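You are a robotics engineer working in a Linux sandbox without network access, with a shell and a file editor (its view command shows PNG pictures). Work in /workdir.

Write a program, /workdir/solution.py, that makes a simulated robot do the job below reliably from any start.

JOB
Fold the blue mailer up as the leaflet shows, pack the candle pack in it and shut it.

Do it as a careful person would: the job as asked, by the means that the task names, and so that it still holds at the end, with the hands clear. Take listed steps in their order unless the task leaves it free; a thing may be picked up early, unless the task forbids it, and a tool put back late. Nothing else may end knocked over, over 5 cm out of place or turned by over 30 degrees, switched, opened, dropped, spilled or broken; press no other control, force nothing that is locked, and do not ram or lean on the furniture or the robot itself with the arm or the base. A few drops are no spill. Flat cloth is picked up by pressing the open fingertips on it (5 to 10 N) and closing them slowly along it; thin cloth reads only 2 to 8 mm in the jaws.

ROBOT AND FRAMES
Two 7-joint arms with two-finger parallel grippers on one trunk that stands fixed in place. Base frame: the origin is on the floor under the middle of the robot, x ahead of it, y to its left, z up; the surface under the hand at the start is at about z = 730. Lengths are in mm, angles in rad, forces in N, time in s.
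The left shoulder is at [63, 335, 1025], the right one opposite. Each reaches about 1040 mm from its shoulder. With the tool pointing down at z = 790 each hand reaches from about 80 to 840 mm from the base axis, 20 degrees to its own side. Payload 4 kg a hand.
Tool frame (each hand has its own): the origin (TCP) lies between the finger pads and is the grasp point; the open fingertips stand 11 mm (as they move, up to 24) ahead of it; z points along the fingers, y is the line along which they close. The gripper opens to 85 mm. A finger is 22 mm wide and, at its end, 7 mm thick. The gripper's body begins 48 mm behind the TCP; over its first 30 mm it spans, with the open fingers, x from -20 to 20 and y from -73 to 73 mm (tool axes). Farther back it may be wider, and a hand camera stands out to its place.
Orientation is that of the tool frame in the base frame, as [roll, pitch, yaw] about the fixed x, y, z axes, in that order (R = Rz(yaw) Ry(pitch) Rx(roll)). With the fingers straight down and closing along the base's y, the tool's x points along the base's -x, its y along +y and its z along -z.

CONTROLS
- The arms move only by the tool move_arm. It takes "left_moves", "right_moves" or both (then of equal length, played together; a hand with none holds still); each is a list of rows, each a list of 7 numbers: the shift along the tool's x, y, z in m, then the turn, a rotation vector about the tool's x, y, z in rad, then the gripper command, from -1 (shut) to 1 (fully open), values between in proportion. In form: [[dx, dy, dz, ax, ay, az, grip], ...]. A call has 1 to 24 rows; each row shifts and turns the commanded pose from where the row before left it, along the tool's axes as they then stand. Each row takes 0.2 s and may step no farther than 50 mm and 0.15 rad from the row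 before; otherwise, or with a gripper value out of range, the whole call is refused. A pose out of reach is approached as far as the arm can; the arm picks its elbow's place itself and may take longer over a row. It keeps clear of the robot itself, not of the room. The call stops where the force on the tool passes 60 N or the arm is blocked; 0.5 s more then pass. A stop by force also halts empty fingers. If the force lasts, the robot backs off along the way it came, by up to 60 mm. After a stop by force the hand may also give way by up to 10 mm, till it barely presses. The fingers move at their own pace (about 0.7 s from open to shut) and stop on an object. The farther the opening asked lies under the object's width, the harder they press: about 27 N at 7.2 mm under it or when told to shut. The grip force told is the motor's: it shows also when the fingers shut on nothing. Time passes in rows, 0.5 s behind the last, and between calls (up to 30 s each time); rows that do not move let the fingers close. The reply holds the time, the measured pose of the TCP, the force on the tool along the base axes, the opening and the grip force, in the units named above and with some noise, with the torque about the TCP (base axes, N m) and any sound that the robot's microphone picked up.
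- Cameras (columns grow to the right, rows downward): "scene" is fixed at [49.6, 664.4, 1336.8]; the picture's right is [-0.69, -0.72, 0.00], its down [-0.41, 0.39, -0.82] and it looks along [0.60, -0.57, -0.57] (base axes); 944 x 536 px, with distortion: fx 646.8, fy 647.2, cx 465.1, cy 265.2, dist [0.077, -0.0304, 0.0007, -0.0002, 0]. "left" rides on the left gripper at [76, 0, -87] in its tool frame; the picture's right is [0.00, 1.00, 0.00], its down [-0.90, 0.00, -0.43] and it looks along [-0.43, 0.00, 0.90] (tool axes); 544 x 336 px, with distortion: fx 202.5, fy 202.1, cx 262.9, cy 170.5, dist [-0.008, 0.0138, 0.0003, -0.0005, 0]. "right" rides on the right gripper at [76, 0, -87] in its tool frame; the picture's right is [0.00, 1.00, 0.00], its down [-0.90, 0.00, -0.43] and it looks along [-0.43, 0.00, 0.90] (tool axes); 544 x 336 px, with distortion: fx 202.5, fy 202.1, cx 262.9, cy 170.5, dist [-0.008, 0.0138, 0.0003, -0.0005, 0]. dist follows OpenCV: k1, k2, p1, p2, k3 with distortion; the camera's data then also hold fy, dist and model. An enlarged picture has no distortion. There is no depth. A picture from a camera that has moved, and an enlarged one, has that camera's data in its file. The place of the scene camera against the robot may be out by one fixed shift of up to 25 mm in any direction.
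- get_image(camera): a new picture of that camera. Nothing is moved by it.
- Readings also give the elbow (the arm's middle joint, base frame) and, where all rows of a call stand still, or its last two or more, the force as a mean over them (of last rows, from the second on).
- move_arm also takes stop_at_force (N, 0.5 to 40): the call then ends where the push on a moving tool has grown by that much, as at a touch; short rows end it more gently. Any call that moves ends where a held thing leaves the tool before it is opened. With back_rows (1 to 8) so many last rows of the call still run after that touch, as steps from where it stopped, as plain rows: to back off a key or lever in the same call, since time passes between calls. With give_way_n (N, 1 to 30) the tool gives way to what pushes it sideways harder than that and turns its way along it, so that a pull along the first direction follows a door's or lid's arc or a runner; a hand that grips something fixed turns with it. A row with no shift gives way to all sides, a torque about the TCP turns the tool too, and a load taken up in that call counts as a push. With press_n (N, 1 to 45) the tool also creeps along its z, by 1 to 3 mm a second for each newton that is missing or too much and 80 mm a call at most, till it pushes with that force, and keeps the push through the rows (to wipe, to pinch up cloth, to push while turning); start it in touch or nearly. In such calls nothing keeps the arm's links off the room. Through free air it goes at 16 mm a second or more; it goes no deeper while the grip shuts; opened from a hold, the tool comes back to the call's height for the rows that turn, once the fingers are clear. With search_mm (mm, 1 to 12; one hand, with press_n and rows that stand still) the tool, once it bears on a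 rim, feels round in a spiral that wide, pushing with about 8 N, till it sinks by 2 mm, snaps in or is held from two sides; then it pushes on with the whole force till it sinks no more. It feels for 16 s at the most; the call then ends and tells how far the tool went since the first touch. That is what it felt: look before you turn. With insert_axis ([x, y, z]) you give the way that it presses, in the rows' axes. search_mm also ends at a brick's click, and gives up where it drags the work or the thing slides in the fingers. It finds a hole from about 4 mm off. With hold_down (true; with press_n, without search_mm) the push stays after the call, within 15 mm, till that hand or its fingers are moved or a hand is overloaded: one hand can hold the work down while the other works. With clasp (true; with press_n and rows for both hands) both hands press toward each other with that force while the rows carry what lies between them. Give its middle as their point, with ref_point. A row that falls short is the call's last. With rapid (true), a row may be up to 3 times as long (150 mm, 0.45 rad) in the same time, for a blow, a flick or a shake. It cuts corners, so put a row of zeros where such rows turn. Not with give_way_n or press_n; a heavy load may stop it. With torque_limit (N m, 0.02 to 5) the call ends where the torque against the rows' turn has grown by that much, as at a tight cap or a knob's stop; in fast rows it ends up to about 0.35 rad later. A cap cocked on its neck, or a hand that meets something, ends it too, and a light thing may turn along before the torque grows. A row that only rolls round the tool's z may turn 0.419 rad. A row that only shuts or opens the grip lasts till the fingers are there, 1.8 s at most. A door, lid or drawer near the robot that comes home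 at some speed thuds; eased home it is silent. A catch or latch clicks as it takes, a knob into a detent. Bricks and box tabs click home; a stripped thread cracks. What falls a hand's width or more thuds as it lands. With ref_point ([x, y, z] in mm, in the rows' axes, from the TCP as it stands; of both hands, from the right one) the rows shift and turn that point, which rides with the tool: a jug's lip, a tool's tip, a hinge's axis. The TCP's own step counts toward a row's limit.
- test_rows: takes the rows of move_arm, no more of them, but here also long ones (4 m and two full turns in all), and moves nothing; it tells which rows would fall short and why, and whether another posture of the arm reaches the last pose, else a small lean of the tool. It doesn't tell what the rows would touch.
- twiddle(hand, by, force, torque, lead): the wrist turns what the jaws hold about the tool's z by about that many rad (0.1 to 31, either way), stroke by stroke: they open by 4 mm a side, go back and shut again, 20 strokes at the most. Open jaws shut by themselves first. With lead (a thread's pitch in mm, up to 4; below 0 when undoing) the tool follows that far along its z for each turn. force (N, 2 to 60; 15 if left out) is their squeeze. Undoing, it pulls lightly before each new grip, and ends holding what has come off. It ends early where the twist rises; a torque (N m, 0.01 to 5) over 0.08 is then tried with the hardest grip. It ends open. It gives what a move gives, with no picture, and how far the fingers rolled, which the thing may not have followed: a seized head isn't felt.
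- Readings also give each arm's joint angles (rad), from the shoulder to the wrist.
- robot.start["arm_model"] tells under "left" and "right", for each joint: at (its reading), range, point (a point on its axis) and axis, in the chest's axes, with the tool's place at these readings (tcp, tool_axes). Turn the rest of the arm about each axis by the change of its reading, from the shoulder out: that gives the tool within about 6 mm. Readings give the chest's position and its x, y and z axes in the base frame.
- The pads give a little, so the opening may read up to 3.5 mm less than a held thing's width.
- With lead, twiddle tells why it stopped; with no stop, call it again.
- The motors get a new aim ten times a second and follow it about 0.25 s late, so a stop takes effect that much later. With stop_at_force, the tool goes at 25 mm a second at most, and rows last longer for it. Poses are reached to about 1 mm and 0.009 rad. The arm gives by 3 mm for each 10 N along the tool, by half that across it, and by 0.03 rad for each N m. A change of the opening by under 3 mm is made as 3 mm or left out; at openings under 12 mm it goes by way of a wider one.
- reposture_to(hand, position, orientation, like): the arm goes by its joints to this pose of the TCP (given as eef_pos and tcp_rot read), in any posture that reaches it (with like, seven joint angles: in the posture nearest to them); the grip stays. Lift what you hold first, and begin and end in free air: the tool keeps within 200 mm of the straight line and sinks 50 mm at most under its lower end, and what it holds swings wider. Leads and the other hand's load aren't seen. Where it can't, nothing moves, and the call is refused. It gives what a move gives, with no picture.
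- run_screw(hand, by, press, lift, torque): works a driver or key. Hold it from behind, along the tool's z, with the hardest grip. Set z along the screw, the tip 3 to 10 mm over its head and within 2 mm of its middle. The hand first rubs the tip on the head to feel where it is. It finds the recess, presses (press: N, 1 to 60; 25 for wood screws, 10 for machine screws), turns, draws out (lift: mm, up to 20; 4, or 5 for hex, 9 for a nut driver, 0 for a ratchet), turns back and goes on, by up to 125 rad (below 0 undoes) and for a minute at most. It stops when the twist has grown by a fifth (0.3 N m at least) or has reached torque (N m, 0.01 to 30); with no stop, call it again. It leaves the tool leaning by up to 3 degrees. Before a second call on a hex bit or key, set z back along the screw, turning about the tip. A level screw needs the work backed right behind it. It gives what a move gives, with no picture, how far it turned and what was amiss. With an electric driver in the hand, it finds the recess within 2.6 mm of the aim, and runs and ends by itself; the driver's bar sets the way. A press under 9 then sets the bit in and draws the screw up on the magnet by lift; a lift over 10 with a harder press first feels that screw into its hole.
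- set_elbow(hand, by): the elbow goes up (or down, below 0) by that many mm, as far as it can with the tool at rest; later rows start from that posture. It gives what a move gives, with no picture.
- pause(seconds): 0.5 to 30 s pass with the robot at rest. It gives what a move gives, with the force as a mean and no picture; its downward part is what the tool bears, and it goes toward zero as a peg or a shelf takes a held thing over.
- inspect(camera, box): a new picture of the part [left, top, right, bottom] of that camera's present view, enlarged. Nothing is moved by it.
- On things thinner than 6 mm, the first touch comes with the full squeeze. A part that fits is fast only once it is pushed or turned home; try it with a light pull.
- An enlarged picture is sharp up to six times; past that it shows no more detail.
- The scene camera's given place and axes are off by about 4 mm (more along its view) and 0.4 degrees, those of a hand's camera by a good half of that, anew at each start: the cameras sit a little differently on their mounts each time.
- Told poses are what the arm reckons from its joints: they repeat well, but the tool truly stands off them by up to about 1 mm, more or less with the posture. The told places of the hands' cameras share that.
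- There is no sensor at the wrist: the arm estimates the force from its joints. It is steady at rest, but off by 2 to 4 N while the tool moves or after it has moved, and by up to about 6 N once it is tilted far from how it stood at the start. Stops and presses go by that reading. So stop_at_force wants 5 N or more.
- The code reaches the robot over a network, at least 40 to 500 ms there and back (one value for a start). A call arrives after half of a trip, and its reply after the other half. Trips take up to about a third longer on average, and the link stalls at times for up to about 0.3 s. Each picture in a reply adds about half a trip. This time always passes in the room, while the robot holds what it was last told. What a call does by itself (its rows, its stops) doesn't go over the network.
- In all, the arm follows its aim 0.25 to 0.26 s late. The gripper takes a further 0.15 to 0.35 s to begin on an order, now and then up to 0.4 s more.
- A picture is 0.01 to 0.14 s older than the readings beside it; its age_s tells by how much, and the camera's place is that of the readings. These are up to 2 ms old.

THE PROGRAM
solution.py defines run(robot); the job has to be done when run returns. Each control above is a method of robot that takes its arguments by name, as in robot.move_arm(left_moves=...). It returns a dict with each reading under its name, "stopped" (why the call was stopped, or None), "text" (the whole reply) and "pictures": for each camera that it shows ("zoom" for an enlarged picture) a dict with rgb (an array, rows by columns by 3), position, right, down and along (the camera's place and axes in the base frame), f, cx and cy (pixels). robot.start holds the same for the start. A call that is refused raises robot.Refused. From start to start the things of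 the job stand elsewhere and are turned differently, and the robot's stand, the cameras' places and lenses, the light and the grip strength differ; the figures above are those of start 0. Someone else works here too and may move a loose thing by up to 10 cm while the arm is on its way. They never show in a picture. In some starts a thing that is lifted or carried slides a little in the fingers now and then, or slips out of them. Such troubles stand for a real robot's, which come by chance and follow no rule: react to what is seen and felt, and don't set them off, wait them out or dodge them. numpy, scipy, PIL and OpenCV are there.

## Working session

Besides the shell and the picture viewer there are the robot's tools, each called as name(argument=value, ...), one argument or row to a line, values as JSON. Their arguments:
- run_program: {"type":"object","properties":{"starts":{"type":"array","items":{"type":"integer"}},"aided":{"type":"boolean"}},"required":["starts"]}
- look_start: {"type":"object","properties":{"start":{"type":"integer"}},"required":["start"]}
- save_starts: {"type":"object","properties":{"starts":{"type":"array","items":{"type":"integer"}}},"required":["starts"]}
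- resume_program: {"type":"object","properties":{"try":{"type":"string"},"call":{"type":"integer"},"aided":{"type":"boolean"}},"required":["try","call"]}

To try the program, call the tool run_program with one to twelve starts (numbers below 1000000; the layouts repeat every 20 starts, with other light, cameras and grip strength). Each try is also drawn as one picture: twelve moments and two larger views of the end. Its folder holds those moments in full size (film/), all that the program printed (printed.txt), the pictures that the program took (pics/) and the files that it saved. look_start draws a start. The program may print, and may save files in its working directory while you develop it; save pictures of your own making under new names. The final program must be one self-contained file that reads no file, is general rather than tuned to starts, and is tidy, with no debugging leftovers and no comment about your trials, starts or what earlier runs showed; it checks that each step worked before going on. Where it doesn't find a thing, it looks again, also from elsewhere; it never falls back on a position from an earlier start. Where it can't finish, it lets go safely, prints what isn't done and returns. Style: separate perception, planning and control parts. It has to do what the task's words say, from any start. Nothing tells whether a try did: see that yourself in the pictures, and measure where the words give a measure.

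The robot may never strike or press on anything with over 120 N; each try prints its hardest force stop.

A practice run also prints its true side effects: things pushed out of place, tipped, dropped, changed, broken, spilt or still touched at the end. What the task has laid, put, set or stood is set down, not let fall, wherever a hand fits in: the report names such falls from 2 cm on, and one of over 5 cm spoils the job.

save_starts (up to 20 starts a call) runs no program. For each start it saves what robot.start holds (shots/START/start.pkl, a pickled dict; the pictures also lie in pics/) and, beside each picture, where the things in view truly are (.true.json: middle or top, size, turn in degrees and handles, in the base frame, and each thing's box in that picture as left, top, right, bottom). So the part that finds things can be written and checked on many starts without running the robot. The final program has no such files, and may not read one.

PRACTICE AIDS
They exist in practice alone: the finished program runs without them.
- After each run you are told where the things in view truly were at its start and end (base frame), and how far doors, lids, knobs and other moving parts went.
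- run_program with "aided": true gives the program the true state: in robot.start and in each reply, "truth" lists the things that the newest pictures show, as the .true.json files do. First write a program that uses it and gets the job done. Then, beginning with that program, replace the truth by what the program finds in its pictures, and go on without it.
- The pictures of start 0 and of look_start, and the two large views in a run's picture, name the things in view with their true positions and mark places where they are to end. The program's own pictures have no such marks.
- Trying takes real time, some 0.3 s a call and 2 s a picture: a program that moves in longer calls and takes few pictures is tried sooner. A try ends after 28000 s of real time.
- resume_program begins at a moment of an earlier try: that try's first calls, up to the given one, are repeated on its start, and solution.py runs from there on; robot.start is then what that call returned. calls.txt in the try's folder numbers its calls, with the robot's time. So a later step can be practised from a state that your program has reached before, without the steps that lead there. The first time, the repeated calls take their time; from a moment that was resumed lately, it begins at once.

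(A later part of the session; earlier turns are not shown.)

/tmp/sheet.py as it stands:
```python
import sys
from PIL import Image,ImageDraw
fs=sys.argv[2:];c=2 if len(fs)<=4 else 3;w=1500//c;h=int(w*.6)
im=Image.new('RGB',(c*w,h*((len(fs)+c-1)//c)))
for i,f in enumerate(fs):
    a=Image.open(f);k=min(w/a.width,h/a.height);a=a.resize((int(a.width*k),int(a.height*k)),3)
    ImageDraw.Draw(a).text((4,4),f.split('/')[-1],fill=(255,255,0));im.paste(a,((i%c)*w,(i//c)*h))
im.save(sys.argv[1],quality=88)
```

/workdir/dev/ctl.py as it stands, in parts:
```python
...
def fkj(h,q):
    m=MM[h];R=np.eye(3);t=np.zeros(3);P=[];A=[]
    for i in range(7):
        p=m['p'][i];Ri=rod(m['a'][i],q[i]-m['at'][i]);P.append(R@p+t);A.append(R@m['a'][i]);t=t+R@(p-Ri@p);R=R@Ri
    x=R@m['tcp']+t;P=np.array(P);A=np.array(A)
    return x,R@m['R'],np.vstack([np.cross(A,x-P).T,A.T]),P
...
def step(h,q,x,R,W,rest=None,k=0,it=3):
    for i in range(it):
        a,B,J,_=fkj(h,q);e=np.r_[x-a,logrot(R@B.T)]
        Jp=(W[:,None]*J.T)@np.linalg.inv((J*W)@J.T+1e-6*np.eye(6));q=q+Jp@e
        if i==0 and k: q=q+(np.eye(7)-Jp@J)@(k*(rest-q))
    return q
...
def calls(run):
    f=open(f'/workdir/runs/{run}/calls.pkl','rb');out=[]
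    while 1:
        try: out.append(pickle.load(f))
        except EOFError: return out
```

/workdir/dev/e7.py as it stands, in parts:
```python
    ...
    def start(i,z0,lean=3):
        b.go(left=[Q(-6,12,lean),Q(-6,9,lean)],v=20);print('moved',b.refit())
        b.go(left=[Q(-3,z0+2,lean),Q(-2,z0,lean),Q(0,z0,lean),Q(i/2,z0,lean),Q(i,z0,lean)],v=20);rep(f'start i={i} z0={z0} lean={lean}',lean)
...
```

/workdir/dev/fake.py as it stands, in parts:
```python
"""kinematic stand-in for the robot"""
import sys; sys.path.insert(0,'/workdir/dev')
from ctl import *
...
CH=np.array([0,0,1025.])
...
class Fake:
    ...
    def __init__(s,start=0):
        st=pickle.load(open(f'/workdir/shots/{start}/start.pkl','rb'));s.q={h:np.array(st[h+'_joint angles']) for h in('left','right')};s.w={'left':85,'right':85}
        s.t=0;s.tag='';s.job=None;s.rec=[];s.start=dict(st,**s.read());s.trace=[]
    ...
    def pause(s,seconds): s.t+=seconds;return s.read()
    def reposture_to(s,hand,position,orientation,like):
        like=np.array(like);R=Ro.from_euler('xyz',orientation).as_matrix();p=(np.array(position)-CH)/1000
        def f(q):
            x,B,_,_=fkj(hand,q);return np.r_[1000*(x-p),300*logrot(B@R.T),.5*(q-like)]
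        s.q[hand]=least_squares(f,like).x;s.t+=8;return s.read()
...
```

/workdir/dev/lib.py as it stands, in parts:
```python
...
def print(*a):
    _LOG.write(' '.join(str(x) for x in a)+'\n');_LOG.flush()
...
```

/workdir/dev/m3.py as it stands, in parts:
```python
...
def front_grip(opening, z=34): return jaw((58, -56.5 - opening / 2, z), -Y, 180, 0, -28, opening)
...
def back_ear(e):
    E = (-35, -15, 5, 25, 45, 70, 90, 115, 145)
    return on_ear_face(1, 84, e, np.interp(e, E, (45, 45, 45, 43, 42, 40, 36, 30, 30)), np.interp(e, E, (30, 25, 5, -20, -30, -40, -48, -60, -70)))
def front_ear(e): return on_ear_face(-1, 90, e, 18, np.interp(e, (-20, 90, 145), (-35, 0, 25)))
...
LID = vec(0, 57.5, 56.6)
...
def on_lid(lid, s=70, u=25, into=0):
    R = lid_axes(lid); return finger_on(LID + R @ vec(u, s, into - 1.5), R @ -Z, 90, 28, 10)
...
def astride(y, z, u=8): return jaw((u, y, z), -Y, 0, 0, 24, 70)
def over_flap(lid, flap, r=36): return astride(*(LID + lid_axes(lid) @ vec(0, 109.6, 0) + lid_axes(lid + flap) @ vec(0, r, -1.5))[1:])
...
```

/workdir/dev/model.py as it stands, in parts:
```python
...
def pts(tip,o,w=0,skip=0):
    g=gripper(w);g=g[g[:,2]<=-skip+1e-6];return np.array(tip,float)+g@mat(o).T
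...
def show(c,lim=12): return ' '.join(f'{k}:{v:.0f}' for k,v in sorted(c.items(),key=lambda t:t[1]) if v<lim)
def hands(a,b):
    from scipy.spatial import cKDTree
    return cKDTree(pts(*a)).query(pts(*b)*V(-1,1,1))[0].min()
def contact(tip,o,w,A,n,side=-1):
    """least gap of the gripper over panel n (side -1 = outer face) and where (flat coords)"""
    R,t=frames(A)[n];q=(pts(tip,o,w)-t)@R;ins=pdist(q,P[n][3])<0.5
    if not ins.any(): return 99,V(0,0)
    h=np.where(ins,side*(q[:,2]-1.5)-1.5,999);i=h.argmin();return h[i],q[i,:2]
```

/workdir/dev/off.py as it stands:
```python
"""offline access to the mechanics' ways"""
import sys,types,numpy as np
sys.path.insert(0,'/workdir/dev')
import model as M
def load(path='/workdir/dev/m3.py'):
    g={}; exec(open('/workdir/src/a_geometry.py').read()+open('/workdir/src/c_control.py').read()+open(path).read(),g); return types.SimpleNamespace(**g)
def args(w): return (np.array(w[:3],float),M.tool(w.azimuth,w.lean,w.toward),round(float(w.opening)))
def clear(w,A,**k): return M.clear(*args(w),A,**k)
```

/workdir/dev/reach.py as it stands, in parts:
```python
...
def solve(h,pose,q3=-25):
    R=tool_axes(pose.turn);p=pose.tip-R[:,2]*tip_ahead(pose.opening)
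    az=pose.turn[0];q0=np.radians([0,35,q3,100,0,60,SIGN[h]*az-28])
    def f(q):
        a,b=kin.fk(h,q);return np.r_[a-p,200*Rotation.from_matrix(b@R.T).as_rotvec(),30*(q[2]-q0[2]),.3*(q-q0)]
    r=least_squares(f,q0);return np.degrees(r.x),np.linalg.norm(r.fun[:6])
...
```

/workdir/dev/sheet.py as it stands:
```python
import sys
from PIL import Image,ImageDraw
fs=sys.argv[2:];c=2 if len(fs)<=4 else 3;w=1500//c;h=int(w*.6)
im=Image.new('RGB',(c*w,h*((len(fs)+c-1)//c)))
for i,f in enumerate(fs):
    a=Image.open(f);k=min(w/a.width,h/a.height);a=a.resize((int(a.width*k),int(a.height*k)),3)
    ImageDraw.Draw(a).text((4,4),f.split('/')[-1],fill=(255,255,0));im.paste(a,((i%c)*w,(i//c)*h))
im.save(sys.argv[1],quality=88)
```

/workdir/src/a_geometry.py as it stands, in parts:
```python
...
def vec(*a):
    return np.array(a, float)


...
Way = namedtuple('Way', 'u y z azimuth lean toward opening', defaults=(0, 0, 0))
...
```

View /tmp/last0.jpg

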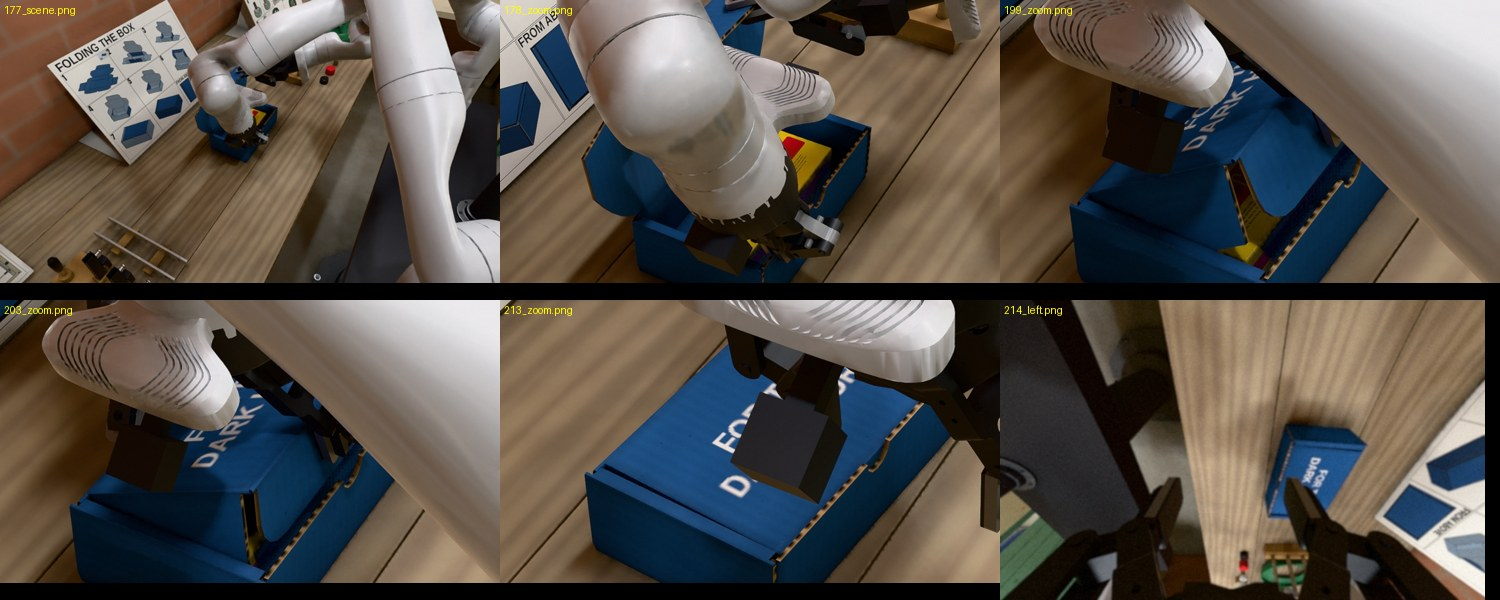

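```bash
cd /workdir
cp dev/m3.py dev/m3_ok.py; ls shots/4 shots/4/pics; python3 - <<'P'
import json,glob,pickle,numpy as np
L=pickle.load(open('dev/layouts.pkl','rb'))
print(type(L)); 
for k,v in (L.items() if isinstance(L,dict) else enumerate(L)): print(k,v)
P
cat dev/place.py; python3 dev/sheet.py /tmp/s.jpg shots/0/pics/*scene.png shots/3/pics/*scene.png shots/7/pics/*scene.png shots/12/pics/*scene.png
```

```text
shots/4:
pics
start.pkl

shots/4/pics:
000_left.json
000_left.png
000_left.true.json
000_right.json
000_right.png
000_right.true.json
000_scene.json
000_scene.png
000_scene.true.json
<class 'dict'>
0 ((413.0, 125.0, -102.0), (626.0, -89.0, 69.0), (510.0, -215.0))
1 ((354.0, 77.0, -82.0), (544.0, -182.0, 122.0), (410.0, -315.0))
2 ((374.0, -99.0, -76.0), (567.0, -274.0, 18.0), (460.0, -365.0))
3 ((426.0, 18.0, 6.0), (496.0, -152.0, 175.0), (460.0, -315.0))
4 ((478.0, 100.0, -66.0), (644.0, -190.0, -6.0), (510.0, -315.0))
5 ((389.0, 23.0, -71.0), (582.0, -223.0, 134.0), (460.0, -365.0))
6 ((347.0, 83.0, -77.0), (575.0, -123.0, -137.0), (460.0, -265.0))
7 ((472.0, 178.0, -68.0), (704.0, -28.0, -110.0), (560.0, -165.0))
8 ((402.0, 126.0, -71.0), (462.0, -118.0, 15.0), (460.0, -215.0))
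9 ((481.0, 173.0, -90.0), (617.0, -75.0, -94.0), (510.0, -215.0))
10 ((415.0, 37.0, -75.0), (632.0, -229.0, -41.0), (510.0, -365.0))
11 ((432.0, 143.0, -58.0), (549.0, -100.0, -3.0), (510.0, -215.0))
12 ((456.0, 127.0, -124.0), (452.0, -130.0, 8.0), (510.0, -215.0))
13 ((381.0, 143.0, -96.0), (489.0, -170.0, 20.0), (460.0, -265.0))
14 ((345.0, 44.0, -81.0), (592.0, -238.0, -79.0), (410.0, -365.0))
15 ((474.0, 124.0, -74.0), (671.0, -127.0, 112.0), (560.0, -265.0))
16 ((391.0, 165.0, -96.0), (569.0, -129.0, 64.0), (460.0, -265.0))
17 ((427.0, 119.0, -90.0), (581.0, -192.0, 155.0), (460.0, -315.0))
18 ((355.0, 127.0, -79.0), (512.0, -118.0, -110.0), (410.0, -265.0))
19 ((505.0, 204.0, 8.0), (581.0, -12.0, 10.0), (510.0, -215.0))
import json,glob,sys,pickle; sys.path.insert(0,'dev')
from model import *
L={}
for s in range(20):
    T={}
    for f in glob.glob(f'shots/{s}/pics/*.true.json'):
        for t in json.load(open(f))['things']: T.setdefault(t['name'],{})[tuple(t.get('centre',t.get('top')))]=t
    m=list(T['blue mailer'].values())[0];p=list(T['candle pack'].values())[0];leg=sorted(T['cooker leg'])[0]
    L[s]=((*m['centre'][:2],m['yaw']),(*p['centre'][:2],p['yaw']),leg[:2])
pickle.dump(L,open('dev/layouts.pkl','wb'))
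rects=[(215,-57,57),(238,-14,14),(160,-111,105)]
def gap(f,pk):
    q=(pk-V(f[0],f[1],0))@rot(Z,f[2]);g=1e9
    for u,a,b in rects:
        g=min(g,np.hypot(np.maximum(abs(q[:,0])-u,0),np.maximum(np.maximum(a-q[:,1],q[:,1]-b),0)).min())
    return g
for s,(m,p,leg) in L.items():
    pk=box((-75,75),(-27.5,27.5),(0,0),5)@rot(Z,p[2]).T+V(p[0],p[1],0);best=[]
    for x in range(400,521,10):
      for y in range(int(m[1])-100,int(m[1])+161,10):
        for yaw in range(-110,-69,5):
            if x>m[0]+140: continue
            c=((x-490)/40)**2+((y-m[1])/50)**2+((y-60)/100)**2+((yaw+90)/10)**2
            best.append((c,x,y,yaw))
    for c,*f in sorted(best):
        if gap(f,pk)>=15: break
    print(s,V(*m),'->',f,'c %.1f'%c,'rel leg',V(*f[:2])-leg)
```

View /tmp/s.jpg

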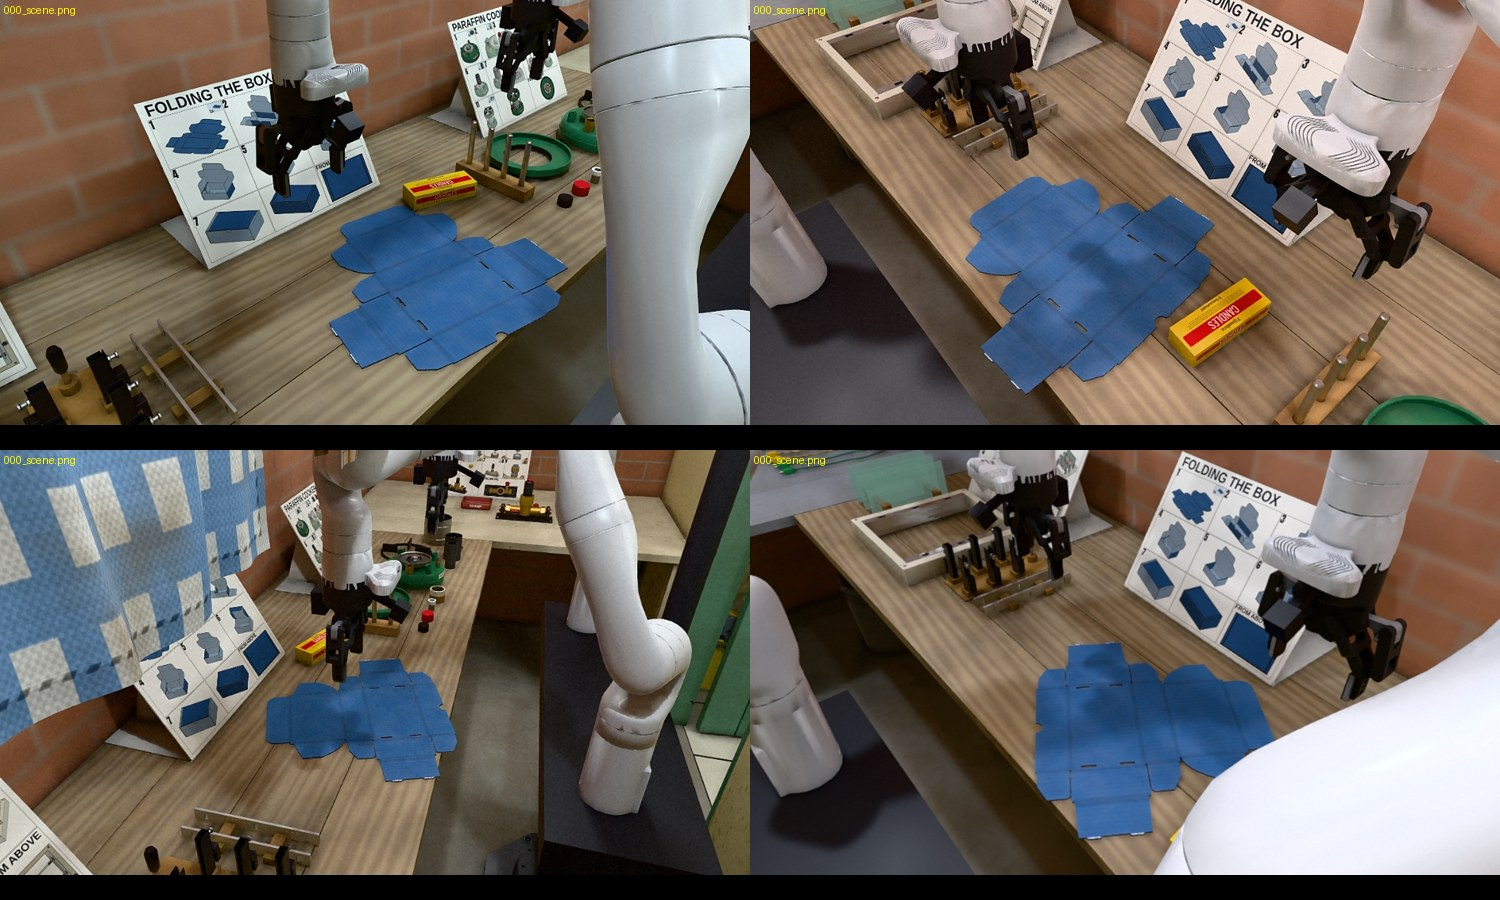

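```bash
cd /workdir && cat shots/4/pics/000_left.json; python3 - <<'P'
import json,glob,pickle,numpy as np,cv2
L=pickle.load(open('dev/layouts.pkl','rb'))
def proj(c,P):
    d=P-np.array(c['position']);z=d@c['along'];x=d@c['right']/z;y=d@c['down']/z;r2=x*x+y*y;k=c['dist']
    f=1+k[0]*r2+k[1]*r2*r2
    return np.stack([c['f']*(x*f+2*k[2]*x*y+k[3]*(r2+2*x*x))+c['cx'],c['fy']*(y*f+k[2]*(r2+2*y*y)+2*k[3]*x*y)+c['cy']],-1),(z>0)&(r2<2.5)
ims=[]
for s in (0,1,2,7,14,19):
    st=pickle.load(open(f'shots/{s}/start.pkl','rb'));lx,ly=L[s][2]
    g=np.stack(np.meshgrid(np.arange(lx+450,lx-300,-2.),np.arange(ly+900,ly-100,-2.),[730.],indexing='ij'),-1)[:,:,0]
    c=st['pictures']['right' if s in(1,7,14) else 'left'];uv,ok=proj(c,g);im=cv2.remap(c['rgb'],uv[...,0].astype('f4'),uv[...,1].astype('f4'),1)*ok[...,None]
    im=np.ascontiguousarray(im[...,::-1]).astype('u1')
    for dx in range(-300,451,100): cv2.line(im,(0,(450-dx)//2),(500,(450-dx)//2),(0,255,255),1);cv2.putText(im,str(dx),(0,(450-dx)//2-2),0,.4,(0,255,255))
    for dy in range(0,901,100): cv2.putText(im,str(dy),((900-dy)//2,370),0,.35,(0,255,255))
    cv2.putText(im,f'{s} leg {lx:.0f},{ly:.0f}',(200,14),0,.5,(255,255,255));ims.append(im)
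cv2.imwrite('/tmp/s.jpg',np.vstack([np.hstack(ims[:3]),np.hstack(ims[3:])]))
print([ (s,int(L[s][0][0]-L[s][2][0]),int(L[s][0][1]-L[s][2][1])) for s in L])
P
```

```text
{"position": [427.2, 205.9, 1151.9], "right": [0.0005, 1.0, -0.0], "down": [0.9025, -0.0004, 0.4307], "along": [0.4307, -0.0002, -0.9025], "f": 202.5, "cx": 262.9, "cy": 170.5, "fy": 202.1, "dist": [-0.008, 0.0138, 0.0003, -0.0005, 0], "model": "radial", "age_s": 0.029}[(0, -97, 340), (1, -56, 392), (2, -86, 266), (3, -34, 333), (4, -32, 415), (5, -71, 388), (6, -113, 348), (7, -88, 343), (8, -58, 341), (9, -29, 388), (10, -95, 402), (11, -78, 358), (12, -54, 342), (13, -79, 408), (14, -65, 409), (15, -86, 389), (16, -69, 430), (17, -33, 434), (18, -55, 392), (19, -5, 419)]
```

View /tmp/s.jpg

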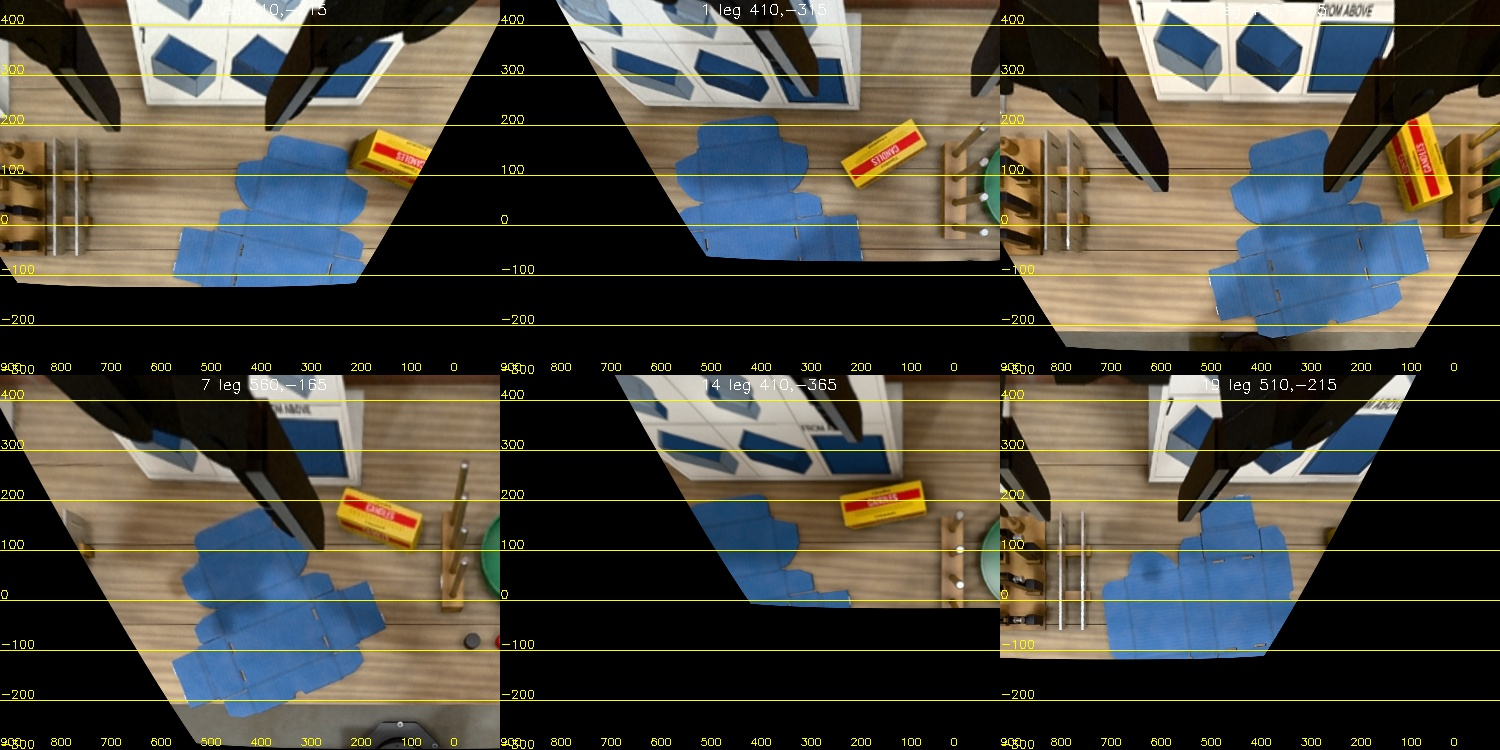

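```bash
cd /workdir && python3 - <<'P'
import json,glob,pickle,numpy as np,collections
L=pickle.load(open('dev/layouts.pkl','rb'))
D=collections.defaultdict(list)
for s in range(20):
    for f in glob.glob(f'shots/{s}/pics/*.true.json'):
        for t in json.load(open(f))['things']:
            if 'mailer' in t['name'] or 'candle' in t['name']: continue
            c=t.get('centre',t.get('top'));D[t['name']].append((int(c[0]-L[s][2][0]),int(c[1]-L[s][2][1]),int(c[2]-730)))
for k,v in D.items(): print(k,len(v),sorted(set(v))[:3])
S=set()
for s in range(20):
    for f in glob.glob(f'shots/{s}/pics/*.true.json'):
        for t in json.load(open(f))['things']:
            if t['name'] in('blue mailer','candle pack','blue mailer lid'): S.add((t['name'],tuple(t['size'])))
print(S)
for s in range(20):
    st=pickle.load(open(f'shots/{s}/start.pkl','rb'));print(s,np.round(st['pictures']['scene']['position']),np.round(st['left_eef_pos']),np.round(st['right_eef_pos']),end=' | ' if s%2==0 else '\n')
P
python3 dev/sheet.py /tmp/s.jpg shots/{1,2,5,6,9,10,13,16,19}/pics/*scene.png
```

```text
cooker leg 216 [(0, 0, 68), (45, 0, 68), (90, 0, 68)]
wick knob 24 [(-83, -40, 9)]
link bar 39 [(52, 728, 18), (52, 768, 18)]
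slat clip 81 [(-38, 818, 51), (-38, 897, 51), (22, 818, 51)]
filler cap 6 [(-83, -105, 11)]
louvre handle 12 [(144, 858, 46)]
louvre frame 6 [(27, 1090, 31)]
cooker top 6 [(77, -152, 14)]Traceback (most recent call last):
  File "<stdin>", line 14, in <module>
KeyError: 'size'
```

View /tmp/s.jpg

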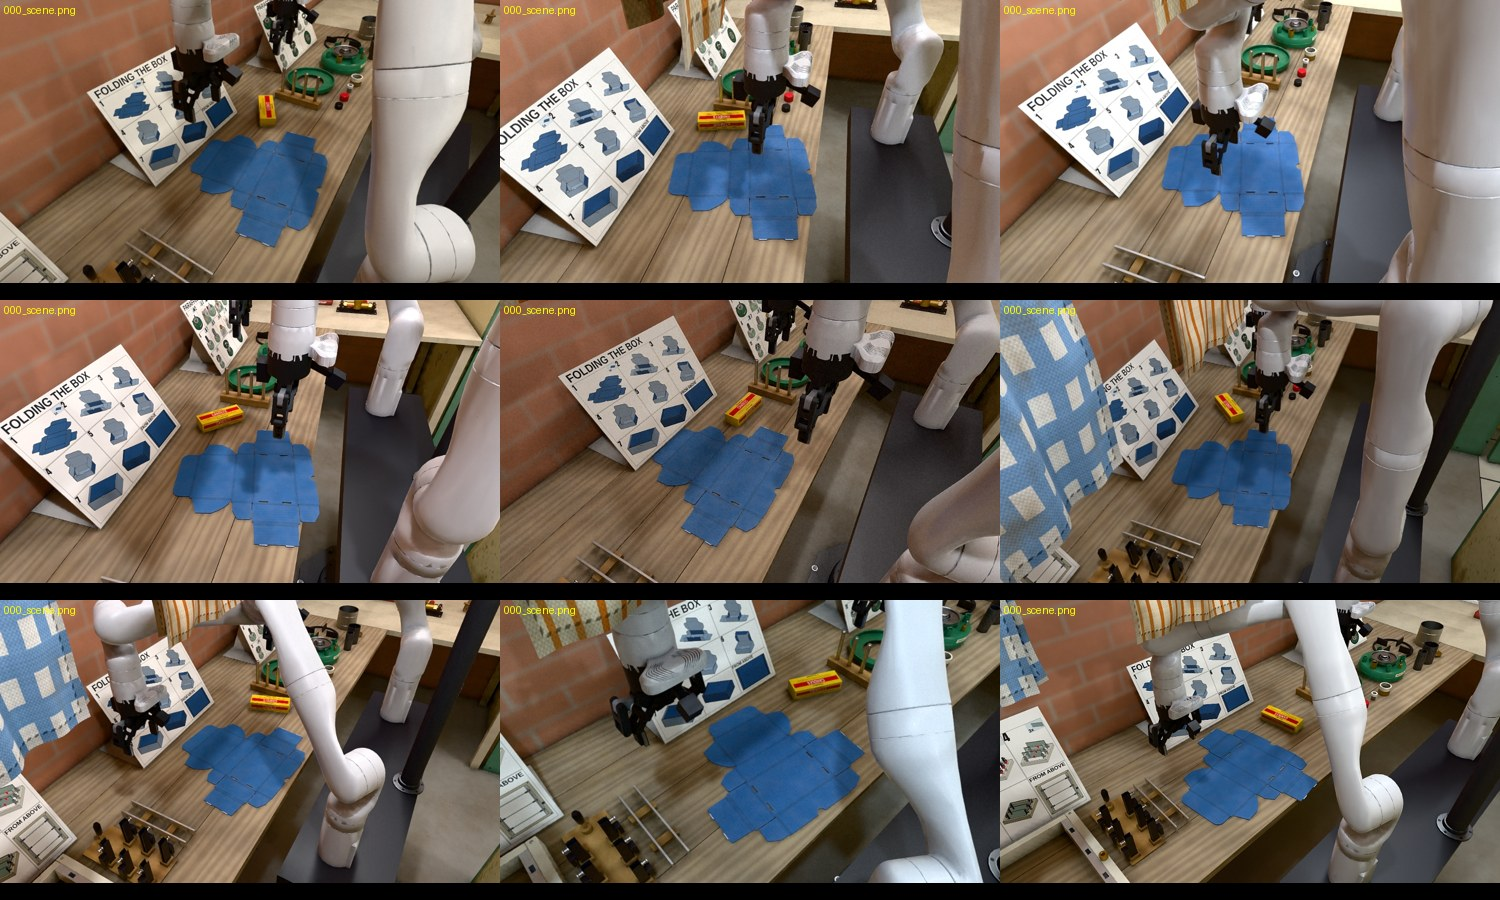

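```bash
cd /workdir && python3 - <<'P'
import pickle,numpy as np
L=pickle.load(open('dev/layouts.pkl','rb'))
def tri(obs):
    A=np.zeros((3,3));b=np.zeros(3);rays=[]
    for s,u,v in obs:
        c=pickle.load(open(f'shots/{s}/start.pkl','rb'))['pictures']['scene'];x=(u-c['cx'])/c['f'];y=(v-c['cy'])/c['f'];k=1+c['dist'][0]*(x*x+y*y)
        d=np.array(c['along'])+np.array(c['right'])*x/k+np.array(c['down'])*y/k;d/=np.linalg.norm(d);p=np.array(c['position'])-[*L[s][2],730]
        M=np.eye(3)-np.outer(d,d);A+=M;b+=M@p;rays.append((M,p))
    X=np.linalg.solve(A,b);print(X.round(),[round(np.linalg.norm(M@(X-p))) for M,p in rays])
tri([(10,353,138),(13,315,85),(19,264,77),(16,19,108)])
tri([(10,462,66),(13,453,23)])
tri([(10,226,326),(13,166,230),(19,89,170),(7,340,133)])
# leaflet top-left corner
tri([(1,164,168),(5,34,202),(9,110,146),(0,170,132)])
tri([(1,294,353),(5,215,370),(9,257,321),(0,262,338)])
P
grep -rl -i towel runs/*/printed.txt runs/*/calls.txt 2>/dev/null | head
```

```text
[-135.  811.  633.] [9, 7, 8, 5]
[-143.  624.  613.] [3, 3]
[-109.  948.  581.] [7, 8, 13, 2]
[396. 573. 271.] [5, 26, 56, 26]
[258. 571.  -1.] [22, 30, 63, 27]
```

```bash
cd /workdir
cat > /tmp/t.py <<'P'
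import sys,json,glob; sys.path.insert(0,'/workdir/dev')
from fake import *
np.set_printoptions(precision=0,suppress=True,linewidth=170)
for run in ('041_start4','030_start4'):
  for name,kw,r in calls(run):
    if name=='reposture_to':
        h=kw['hand'];f=Fake();f.reposture_to(**kw);R=Ro.from_euler('xyz',kw['orientation']).as_matrix();p=(np.array(kw['position'])-CH)/1000
        q=np.array(kw['like']);x0,R0,_,_=fkj(h,q);v=Ro.from_matrix(R@R0.T).as_rotvec()
        for t in np.linspace(0,1,20): q=step(h,q,x0+(p-x0)*t,Ro.from_rotvec(v*t).as_matrix()@R0,np.ones(7))
        print(np.degrees(kw['like']),np.degrees(r[h+'_joint angles']),np.degrees(f.q[h]),np.degrees(q),np.linalg.norm(np.degrees(np.array(r[h+'_joint angles'])-kw['like'])),np.linalg.norm(np.degrees(q-kw['like'])))
Z=set()
for f in glob.glob('/workdir/shots/*/pics/*.true.json'):
    for t in json.load(open(f))['things']:
        if t['name'] in('blue mailer','candle pack'): Z.add((t['name'],t['centre'][2],str(t.get('size_mm',t.get('extent'))),tuple(t.keys())))
print(Z)
P
python3 /tmp/t.py
```

```text
[-21.  66. -90. 100.  59.  77.  40.] [-27.  47. -72.  77.  37.  79.  50.] [-29.  58. -91.  77.  53.  90.  39.] [-29.  58. -91.  77.  53.  90.  39.] 42.30180400479194 29.166510365084076
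[-21.  66. -90. 100.  59.  77.  40.] [-23.  47. -69.  75.  35.  79.  50.] [-26.  58. -90.  75.  53.  90.  38.] [-26.  58. -90.  75.  53.  90.  38.] 45.23635421026978 29.61911997461453
[  0.  34. -26.  97.  23.  57. -44.] [-21.  31. -45. 103.  25.  57. -27.] [-15.  28. -34. 103.  19.  55. -21.] [-15.  28. -34. 103.  19.  55. -21.] 33.74044476439881 30.151245810943415
[  0.  34. -26.  97.  23.  57.  64.] [  4.  45. -32.  74.   3.  64.  86.] [ -1.  48. -41.  74.  11.  64.  80.] [ -0.  48. -41.  74.  10.  64.  81.] 40.8721737135513 37.804973855790614
{('candle pack', 748.0, 'None', ('name', 'centre', 'size', 'yaw', 'tilt', 'foot_top_z')), ('candle pack', 748.0, 'None', ('name', 'centre', 'size', 'yaw', 'tilt', 'foot_top_z', 'box')), ('blue mailer', 731.0, 'None', ('name', 'centre', 'size', 'yaw', 'tilt', 'foot_top_z', 'box'))}
```

```bash
cd /workdir && python3 - <<'P'
import json,glob
Z=set()
for f in glob.glob('/workdir/shots/*/pics/*.true.json'):
    for t in json.load(open(f))['things']:
        if t['name'] in('blue mailer','candle pack'): Z.add((t['name'],str(t['size'])))
print(Z)
print([t for t in json.load(open('/workdir/shots/4/pics/000_scene.true.json'))['things'] if t['name'] in('blue mailer','blue mailer back wall')])
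P
cat > /tmp/t.py <<'P'
import sys; sys.path.insert(0,'/workdir/dev')
import off, model as M
g=off.load()
B=dict(fw=90,bw=85)
for e in (145,155,165,170):
    A=dict(B,rbe=e);w=g.back_ear(e);print('back',e,g.vec(*w[:6]),M.show(off.clear(w,A,skip=3,ignore=('rbe',))),M.contact(*off.args(w),A,'rbe'),'%.0f'%M.hands(off.args(w),off.args(g.front_grip(0))))
    A=dict(B,rfe=e,rbe=85);w=g.front_ear(e);print('front',e,g.vec(*w[:6]),M.show(off.clear(w,A,skip=3,ignore=('rfe',))),M.contact(*off.args(w),A,'rfe'),'%.0f'%M.hands(off.args(w),off.args(g.front_grip(0))))
B=dict(fw=90,bw=90,lfe=90,rfe=90,lbe=90,rbe=90,low=90,row=90,lwt=90,rwt=90,liw=90,riw=90)
for R in (g.Way(-12,70,28,270,42,17,30),g.Way(-12,70,28,270,44,14,30)):
  for lid,a in ((47,33),(54, 75),(58, 106)):
    A=dict(B,lid=lid,tf=a,llw=90,rlw=90);L=g.over_flap(lid,a)
    print(M.show(off.clear(R,A),25),M.contact(*off.args(R),A,'bw'),'| hands %.0f'%M.hands(off.args(L),off.args(R)))
  print(M.hands(off.args(g.astride(-50,62)),off.args(R)),M.hands(off.args(g.astride(-50,62)),off.args(g.on_lid(75,78,55)._replace(azimuth=270))))
P
python3 /tmp/t.py; grep -h "be=\|fe=" runs/030_start4/log.txt runs/036_start4/log.txt | sed 's/ q\[[^]]*\]//g' | cut -c1-150 | head -40
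```

```text
{('candle pack', '[150.0, 55.0, 36.0]'), ('blue mailer', '[191.0, 113.0, 3.0]')}
[{'name': 'blue mailer', 'centre': [478.0, 100.0, 731.0], 'size': [191.0, 113.0, 3.0], 'yaw': -66.0, 'tilt': 0, 'foot_top_z': [730.0, 733.0], 'box': [423, 259, 513, 365]}, {'name': 'blue mailer back wall', 'centre': [555.0, 134.0, 731.0], 'moves': 'turns', 'axis': [0.41, -0.91, 0.0], 'pivot': [530.0, 123.0, 731.0], 'now': -0.0, 'shut_open': [90.0, 0.0], 'box': [383, 258, 440, 358]}]
back 145 [ 68.2  27.3  26.7 180.   30.  -70. ] fw:11 rfe:12 (np.float64(-0.07317048481245902), array([135.8,  84.7])) 17
front 145 [ 69.  -23.7  23.5 180.   18.   25. ]  (np.float64(0.4006194098803735), array([135.1, -82.5])) 38
back 155 [ 62.6  32.9  26.1 180.   30.  -70. ]  (np.float64(-0.07560708195576327), array([137.6,  84.6])) 14
front 155 [ 63.2 -29.2  23.5 180.   18.   25. ]  (np.float64(-0.29365936652592994), array([131.2, -88.8])) 30
back 165 [ 58.2  39.8  25.4 180.   30.  -70. ] bw:11 (np.float64(-0.07543846770298446), array([139.1,  84.5])) 16
front 165 [ 58.6 -35.9  23.5 180.   18.   25. ] fw:9 (np.float64(-1.2528603510896226), array([133.2, -88.8])) 23
back 170 [ 56.5  43.6  25.  180.   30.  -70. ] bw:7 lid:10 rlw:10 (np.float64(-0.07439550086404156), array([139.8,  84.4])) 17
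front 170 [ 56.8 -39.6  23.5 180.   18.   25. ] fw:5 (np.float64(-1.7199720925624773), array([134.1, -88.8])) 19
bw:-21 lid:-11 rlw:7 table:12 rbe:13 row:13 base:13 rwt:15 riw:16 tf:16 (np.float64(-0.9963023988904153), array([ 32.3, 101.4])) | hands 53
bw:-21 lid:2 table:12 rbe:13 row:13 base:13 rlw:15 rwt:15 riw:16 tf:22 (np.float64(-0.9963023988904153), array([ 32.3, 101.4])) | hands 44
bw:-21 lid:2 table:12 rbe:13 row:13 base:13 rwt:15 riw:16 rlw:16 (np.float64(-0.9963023988904153), array([ 32.3, 101.4])) | hands 27
24.156480378336088 40.53179266229355
bw:-20 lid:-15 rlw:2 row:10 rbe:10 table:11 base:12 tf:13 riw:14 rwt:14 (np.float64(-2.0571018609494454), array([32.8, 99.2])) | hands 54
bw:-20 lid:2 rlw:8 row:10 rbe:10 table:11 base:12 riw:14 rwt:14 tf:19 (np.float64(-2.0571018609494454), array([32.8, 99.2])) | hands 44
bw:-20 lid:2 row:10 rbe:10 table:11 rlw:12 base:12 riw:14 rwt:14 tf:22 (np.float64(-2.0571018609494454), array([32.8, 99.2])) | hands 27
23.696752552389786 40.53179266229355
[6] lift t=20.4 L(108,80,3) F(4,0,-0) w85.0 -> lbe=12
[7] lift2 t=23.5 L(54,79,39) F(3,1,2) w85.0 -> bm=(0,0,1|-0,0) lbe=87
[8] erect t=25.4 L(52,79,22) F(3,-1,1) w85.0 -> lbe=89
[9] pinch t=27.3 L(93,80,22) F(0,-0,-2) w3.3 -> lbe=90
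[11] half t=32.5 L(105,60,30) F(-0,0,1) w3.3 -> bm=(0,0,2|-0,0) bw=47 fw=1 lbe=52
[12] carry t=34.0 L(58,101,30) F(3,-1,1) w3.3 -> bm=(14,3,2|-24,0) lbe=53
[13] over t=39.1 L(112,43,23) F(1,-1,1) w3.3 -> bm=(0,1,2|1,1) bw=135 lbe=-17
[14] over t=40.8 L(110,41,25) F(1,3,4) w4.8 -> bm=(1,-1,4|0,2) bw=144 fw=2 lbe=-26 rbe=-13
[15] pause t=71.6 L(110,40,23) F(-1,1,4) w3.6 R(187,35,150) F(1,-1,-1) -> bm=(1,-2,7|0,3) bw=148 fw=1 lbe=-30 lfe=2 low=3 rbe=-28
[16] back t=75.0 L(112,52,26) F(0,-2,-3) w3.3 -> bm=(-1,-3,7|-3,2) bw=92 lbe=13 lfe=1 liw=1 low=1 lwt=1 rbe=-14
[17] open t=76.6 L(113,52,25) F(-0,-2,-2) w30.0 -> bm=(-2,-4,1|-3,0) bw=88 lbe=6
[30] fold t=99.7 L(52,-6,30) F(2,-9,18) w32.1 -> fw=144 lfe=-17 low=0 rfe=-17
[31] pause t=115.5 L(52,-4,26) F(1,-3,10) w30.3 R(16,16,5) F(1,4,42) -> fw=152 lfe=-49 rbe=-13 rfe=-49
[32] relax t=117.8 L(52,-52,47) F(-0,1,1) w30.0 -> fw=91 lfe=-26 rfe=-26
[39] fold t=132.1 R(62,33,26) F(1,1,-1) -> bm=(0,1,2|1,0) bw=82 rbe=149
[40] relax t=134.6 R(158,-6,88) F(1,1,-2) -> bm=(0,0,2|-0,0) bw=81 rbe=77
[42] fold t=139.6 R(65,-26,24) F(2,0,-0) -> rfe=151
[43] relax t=142.1 R(142,-28,100) F(-0,0,-1) -> bm=(0,1,2|-0,0) bw=80 rfe=77
[48] fold t=156.3 L(62,32,26) F(-0,-3,0) -> bm=(1,0,2|-0,0) bw=83 lbe=150
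[49] relax t=159.1 L(158,-5,87) F(-0,1,-2) -> bm=(0,0,2|-0,0) bw=81 lbe=76
[51] fold t=164.6 L(66,-27,23) F(2,-1,-0) -> lfe=150
[52] relax t=167.2 L(142,-28,100) F(1,-1,-1) -> lfe=77
[61] raise t=179.7 L(170,-1,57) F(2,1,-3) w40.8 -> bm=(0,0,1|-0,0) fw=89 lfe=78 liw=13 low=18 lwt=14
[62] raise t=182.4 L(76,-1,105) F(2,-1,1) w40.5 -> bm=(-1,1,1|-0,0) fw=90 lbe=88 lfe=89 liw=6 low=86 lwt=7
[63] crease t=184.3 L(39,-1,87) F(1,0,2) w40.5 -> bw=79 lbe=92 lfe=90 liw=14 low=90 lwt=42
[64] crease t=186.2 L(37,-1,47) F(-1,0,4) w40.5 -> bw=81 lbe=89 lfe=89 liw=38 low=86 lwt=78
[66] relax t=189.6 L(129,-1,92) F(-0,-1,-1) w40.5 -> bm=(-1,1,2|-0,0) lbe=78 lfe=86 liw=17 low=47 lwt=40
[68] behind lid t=194.1 L(43,169,185) F(0,-2,-1) w40.5 -> bm=(-2,1,2|-0,0) lbe=77
[69] erect t=196.1 L(44,34,188) F(0,-0,0) w40.5 -> bm=(-2,1,4|-0,3) bw=92 fw=92 lfe=88 lid=9 row=0
[70] ease t=198.2 L(43,108,187) F(1,-2,1) w40.5 -> bm=(-2,1,2|-0,0) bw=88 fw=90 lbe=84 lfe=86 lid=2
[72] behind t=203.6 L(159,1,58) F(2,-1,-0) w40.5 -> bm=(-2,1,1|-0,0) bw=87 lbe=79 lfe=84 liw=14 low=31 lwt=32
[74] push t=206.2 L(129,-0,63) F(1,1,-2) w40.5 -> bw=85 lbe=80 lfe=85 liw=15 low=39 lwt=39
[75] push t=208.1 L(116,1,67) F(13,-3,12) w42.9 -> bm=(-1,1,1|-0,0) bw=84 lbe=81 lfe=86 liw=-3 low=49 lwt=62
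[76] push t=209.7 L(97,2,64) F(14,-4,23) w44.7 -> bw=82 lbe=84 lfe=88 lid=1 liw=-25 low=62 lwt=90
[78] sweep t=211.4 L(86,2,57) F(12,-6,31) w46.5 -> lbe=86 liw=-63 low=72 lwt=131
[79] sweep t=213.5 L(97,3,48) F(5,-3,6) w42.0 stopped in row 3 (left hand): the held thing left the tool; the commanded pose is now the measured one -
[80] inspect t= -> bw=86 lbe=85 low=56 lwt=130
[81] close t=215.2 L(98,7,40) F(25,-1,31) w41.7 -> bm=(7,3,2|-1,0) bw=89 lfe=86 liw=-51 low=43 lwt=159
[82] close t=216.5 L(101,7,36) F(24,1,24) w40.8 -> lbe=84 lfe=85 liw=-47 low=37
[84] close t=218.8 L(104,7,33) F(23,4,18) w39.3 -> bw=90 lfe=84 liw=-44 low=31 lwt=160
```

```bash
cd /workdir && cat > /tmp/t.py <<'P'
import sys; sys.path.insert(0,'/workdir/dev')
import off, model as M, numpy as np
g=off.load()
B=dict(fw=90,bw=90,lfe=90,rfe=90,lbe=90,rbe=90,low=90,row=90,lwt=90,rwt=90,liw=90,riw=90,llw=90,rlw=90)
for az,lean,tw,z,w in ((270,42,17,36,30),(275,42,20,36,30),(280,42,22,34,30),(270,38,24,34,30),(275,40,24,34,20),(270,42,22,36,0),(280,42,24,36,0)):
    R=g.Way(-12,70,z,az,lean,tw,w);A=dict(B,lid=43,tf=35)
    P=M.pts(*off.args(R));low=P[P[:,2]<57];near=low[low[:,1]<low[:,1].min()+2]
    print(az,lean,tw,z,w,M.show(off.clear(R,A,skip=100),25),'|',M.show(off.clear(R,A,ignore=('bw',)),9),'ymin %.1f'%low[:,1].min(),'X',near[:,0].min().round(),near[:,0].max().round(),'hands %.0f'%M.hands(off.args(g.astride(-50,62)),off.args(R)))
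P
python3 /tmp/t.py
```

```text
270 42 17 36 30 lid:-11 rlw:6 tf:10 row:24 bw:24 | lid:-11 rlw:6 ymin 57.0 X 0.0 40.0 hands 22
275 42 20 36 30 lid:2 rlw:4 tf:14 | lid:2 rlw:4 ymin 59.2 X -27.0 33.0 hands 20
280 42 22 34 30 lid:3 rlw:5 tf:16 | lid:2 rlw:5 ymin 57.6 X -26.0 -19.0 hands 19
270 38 24 34 30 lid:12 tf:16 rlw:19 | lid:2 ymin 57.7 X 1.0 10.0 hands 25
275 40 24 34 20 lid:9 rlw:11 tf:19 | lid:4 ymin 59.3 X -24.0 7.0 hands 24
270 42 22 36 0 lid:10 rlw:13 tf:16 | lid:7 ymin 58.8 X -16.0 -2.0 hands 29
280 42 24 36 0 lid:8 rlw:10 tf:20 | lid:7 ymin 58.9 X -15.0 -2.0 hands 26
```

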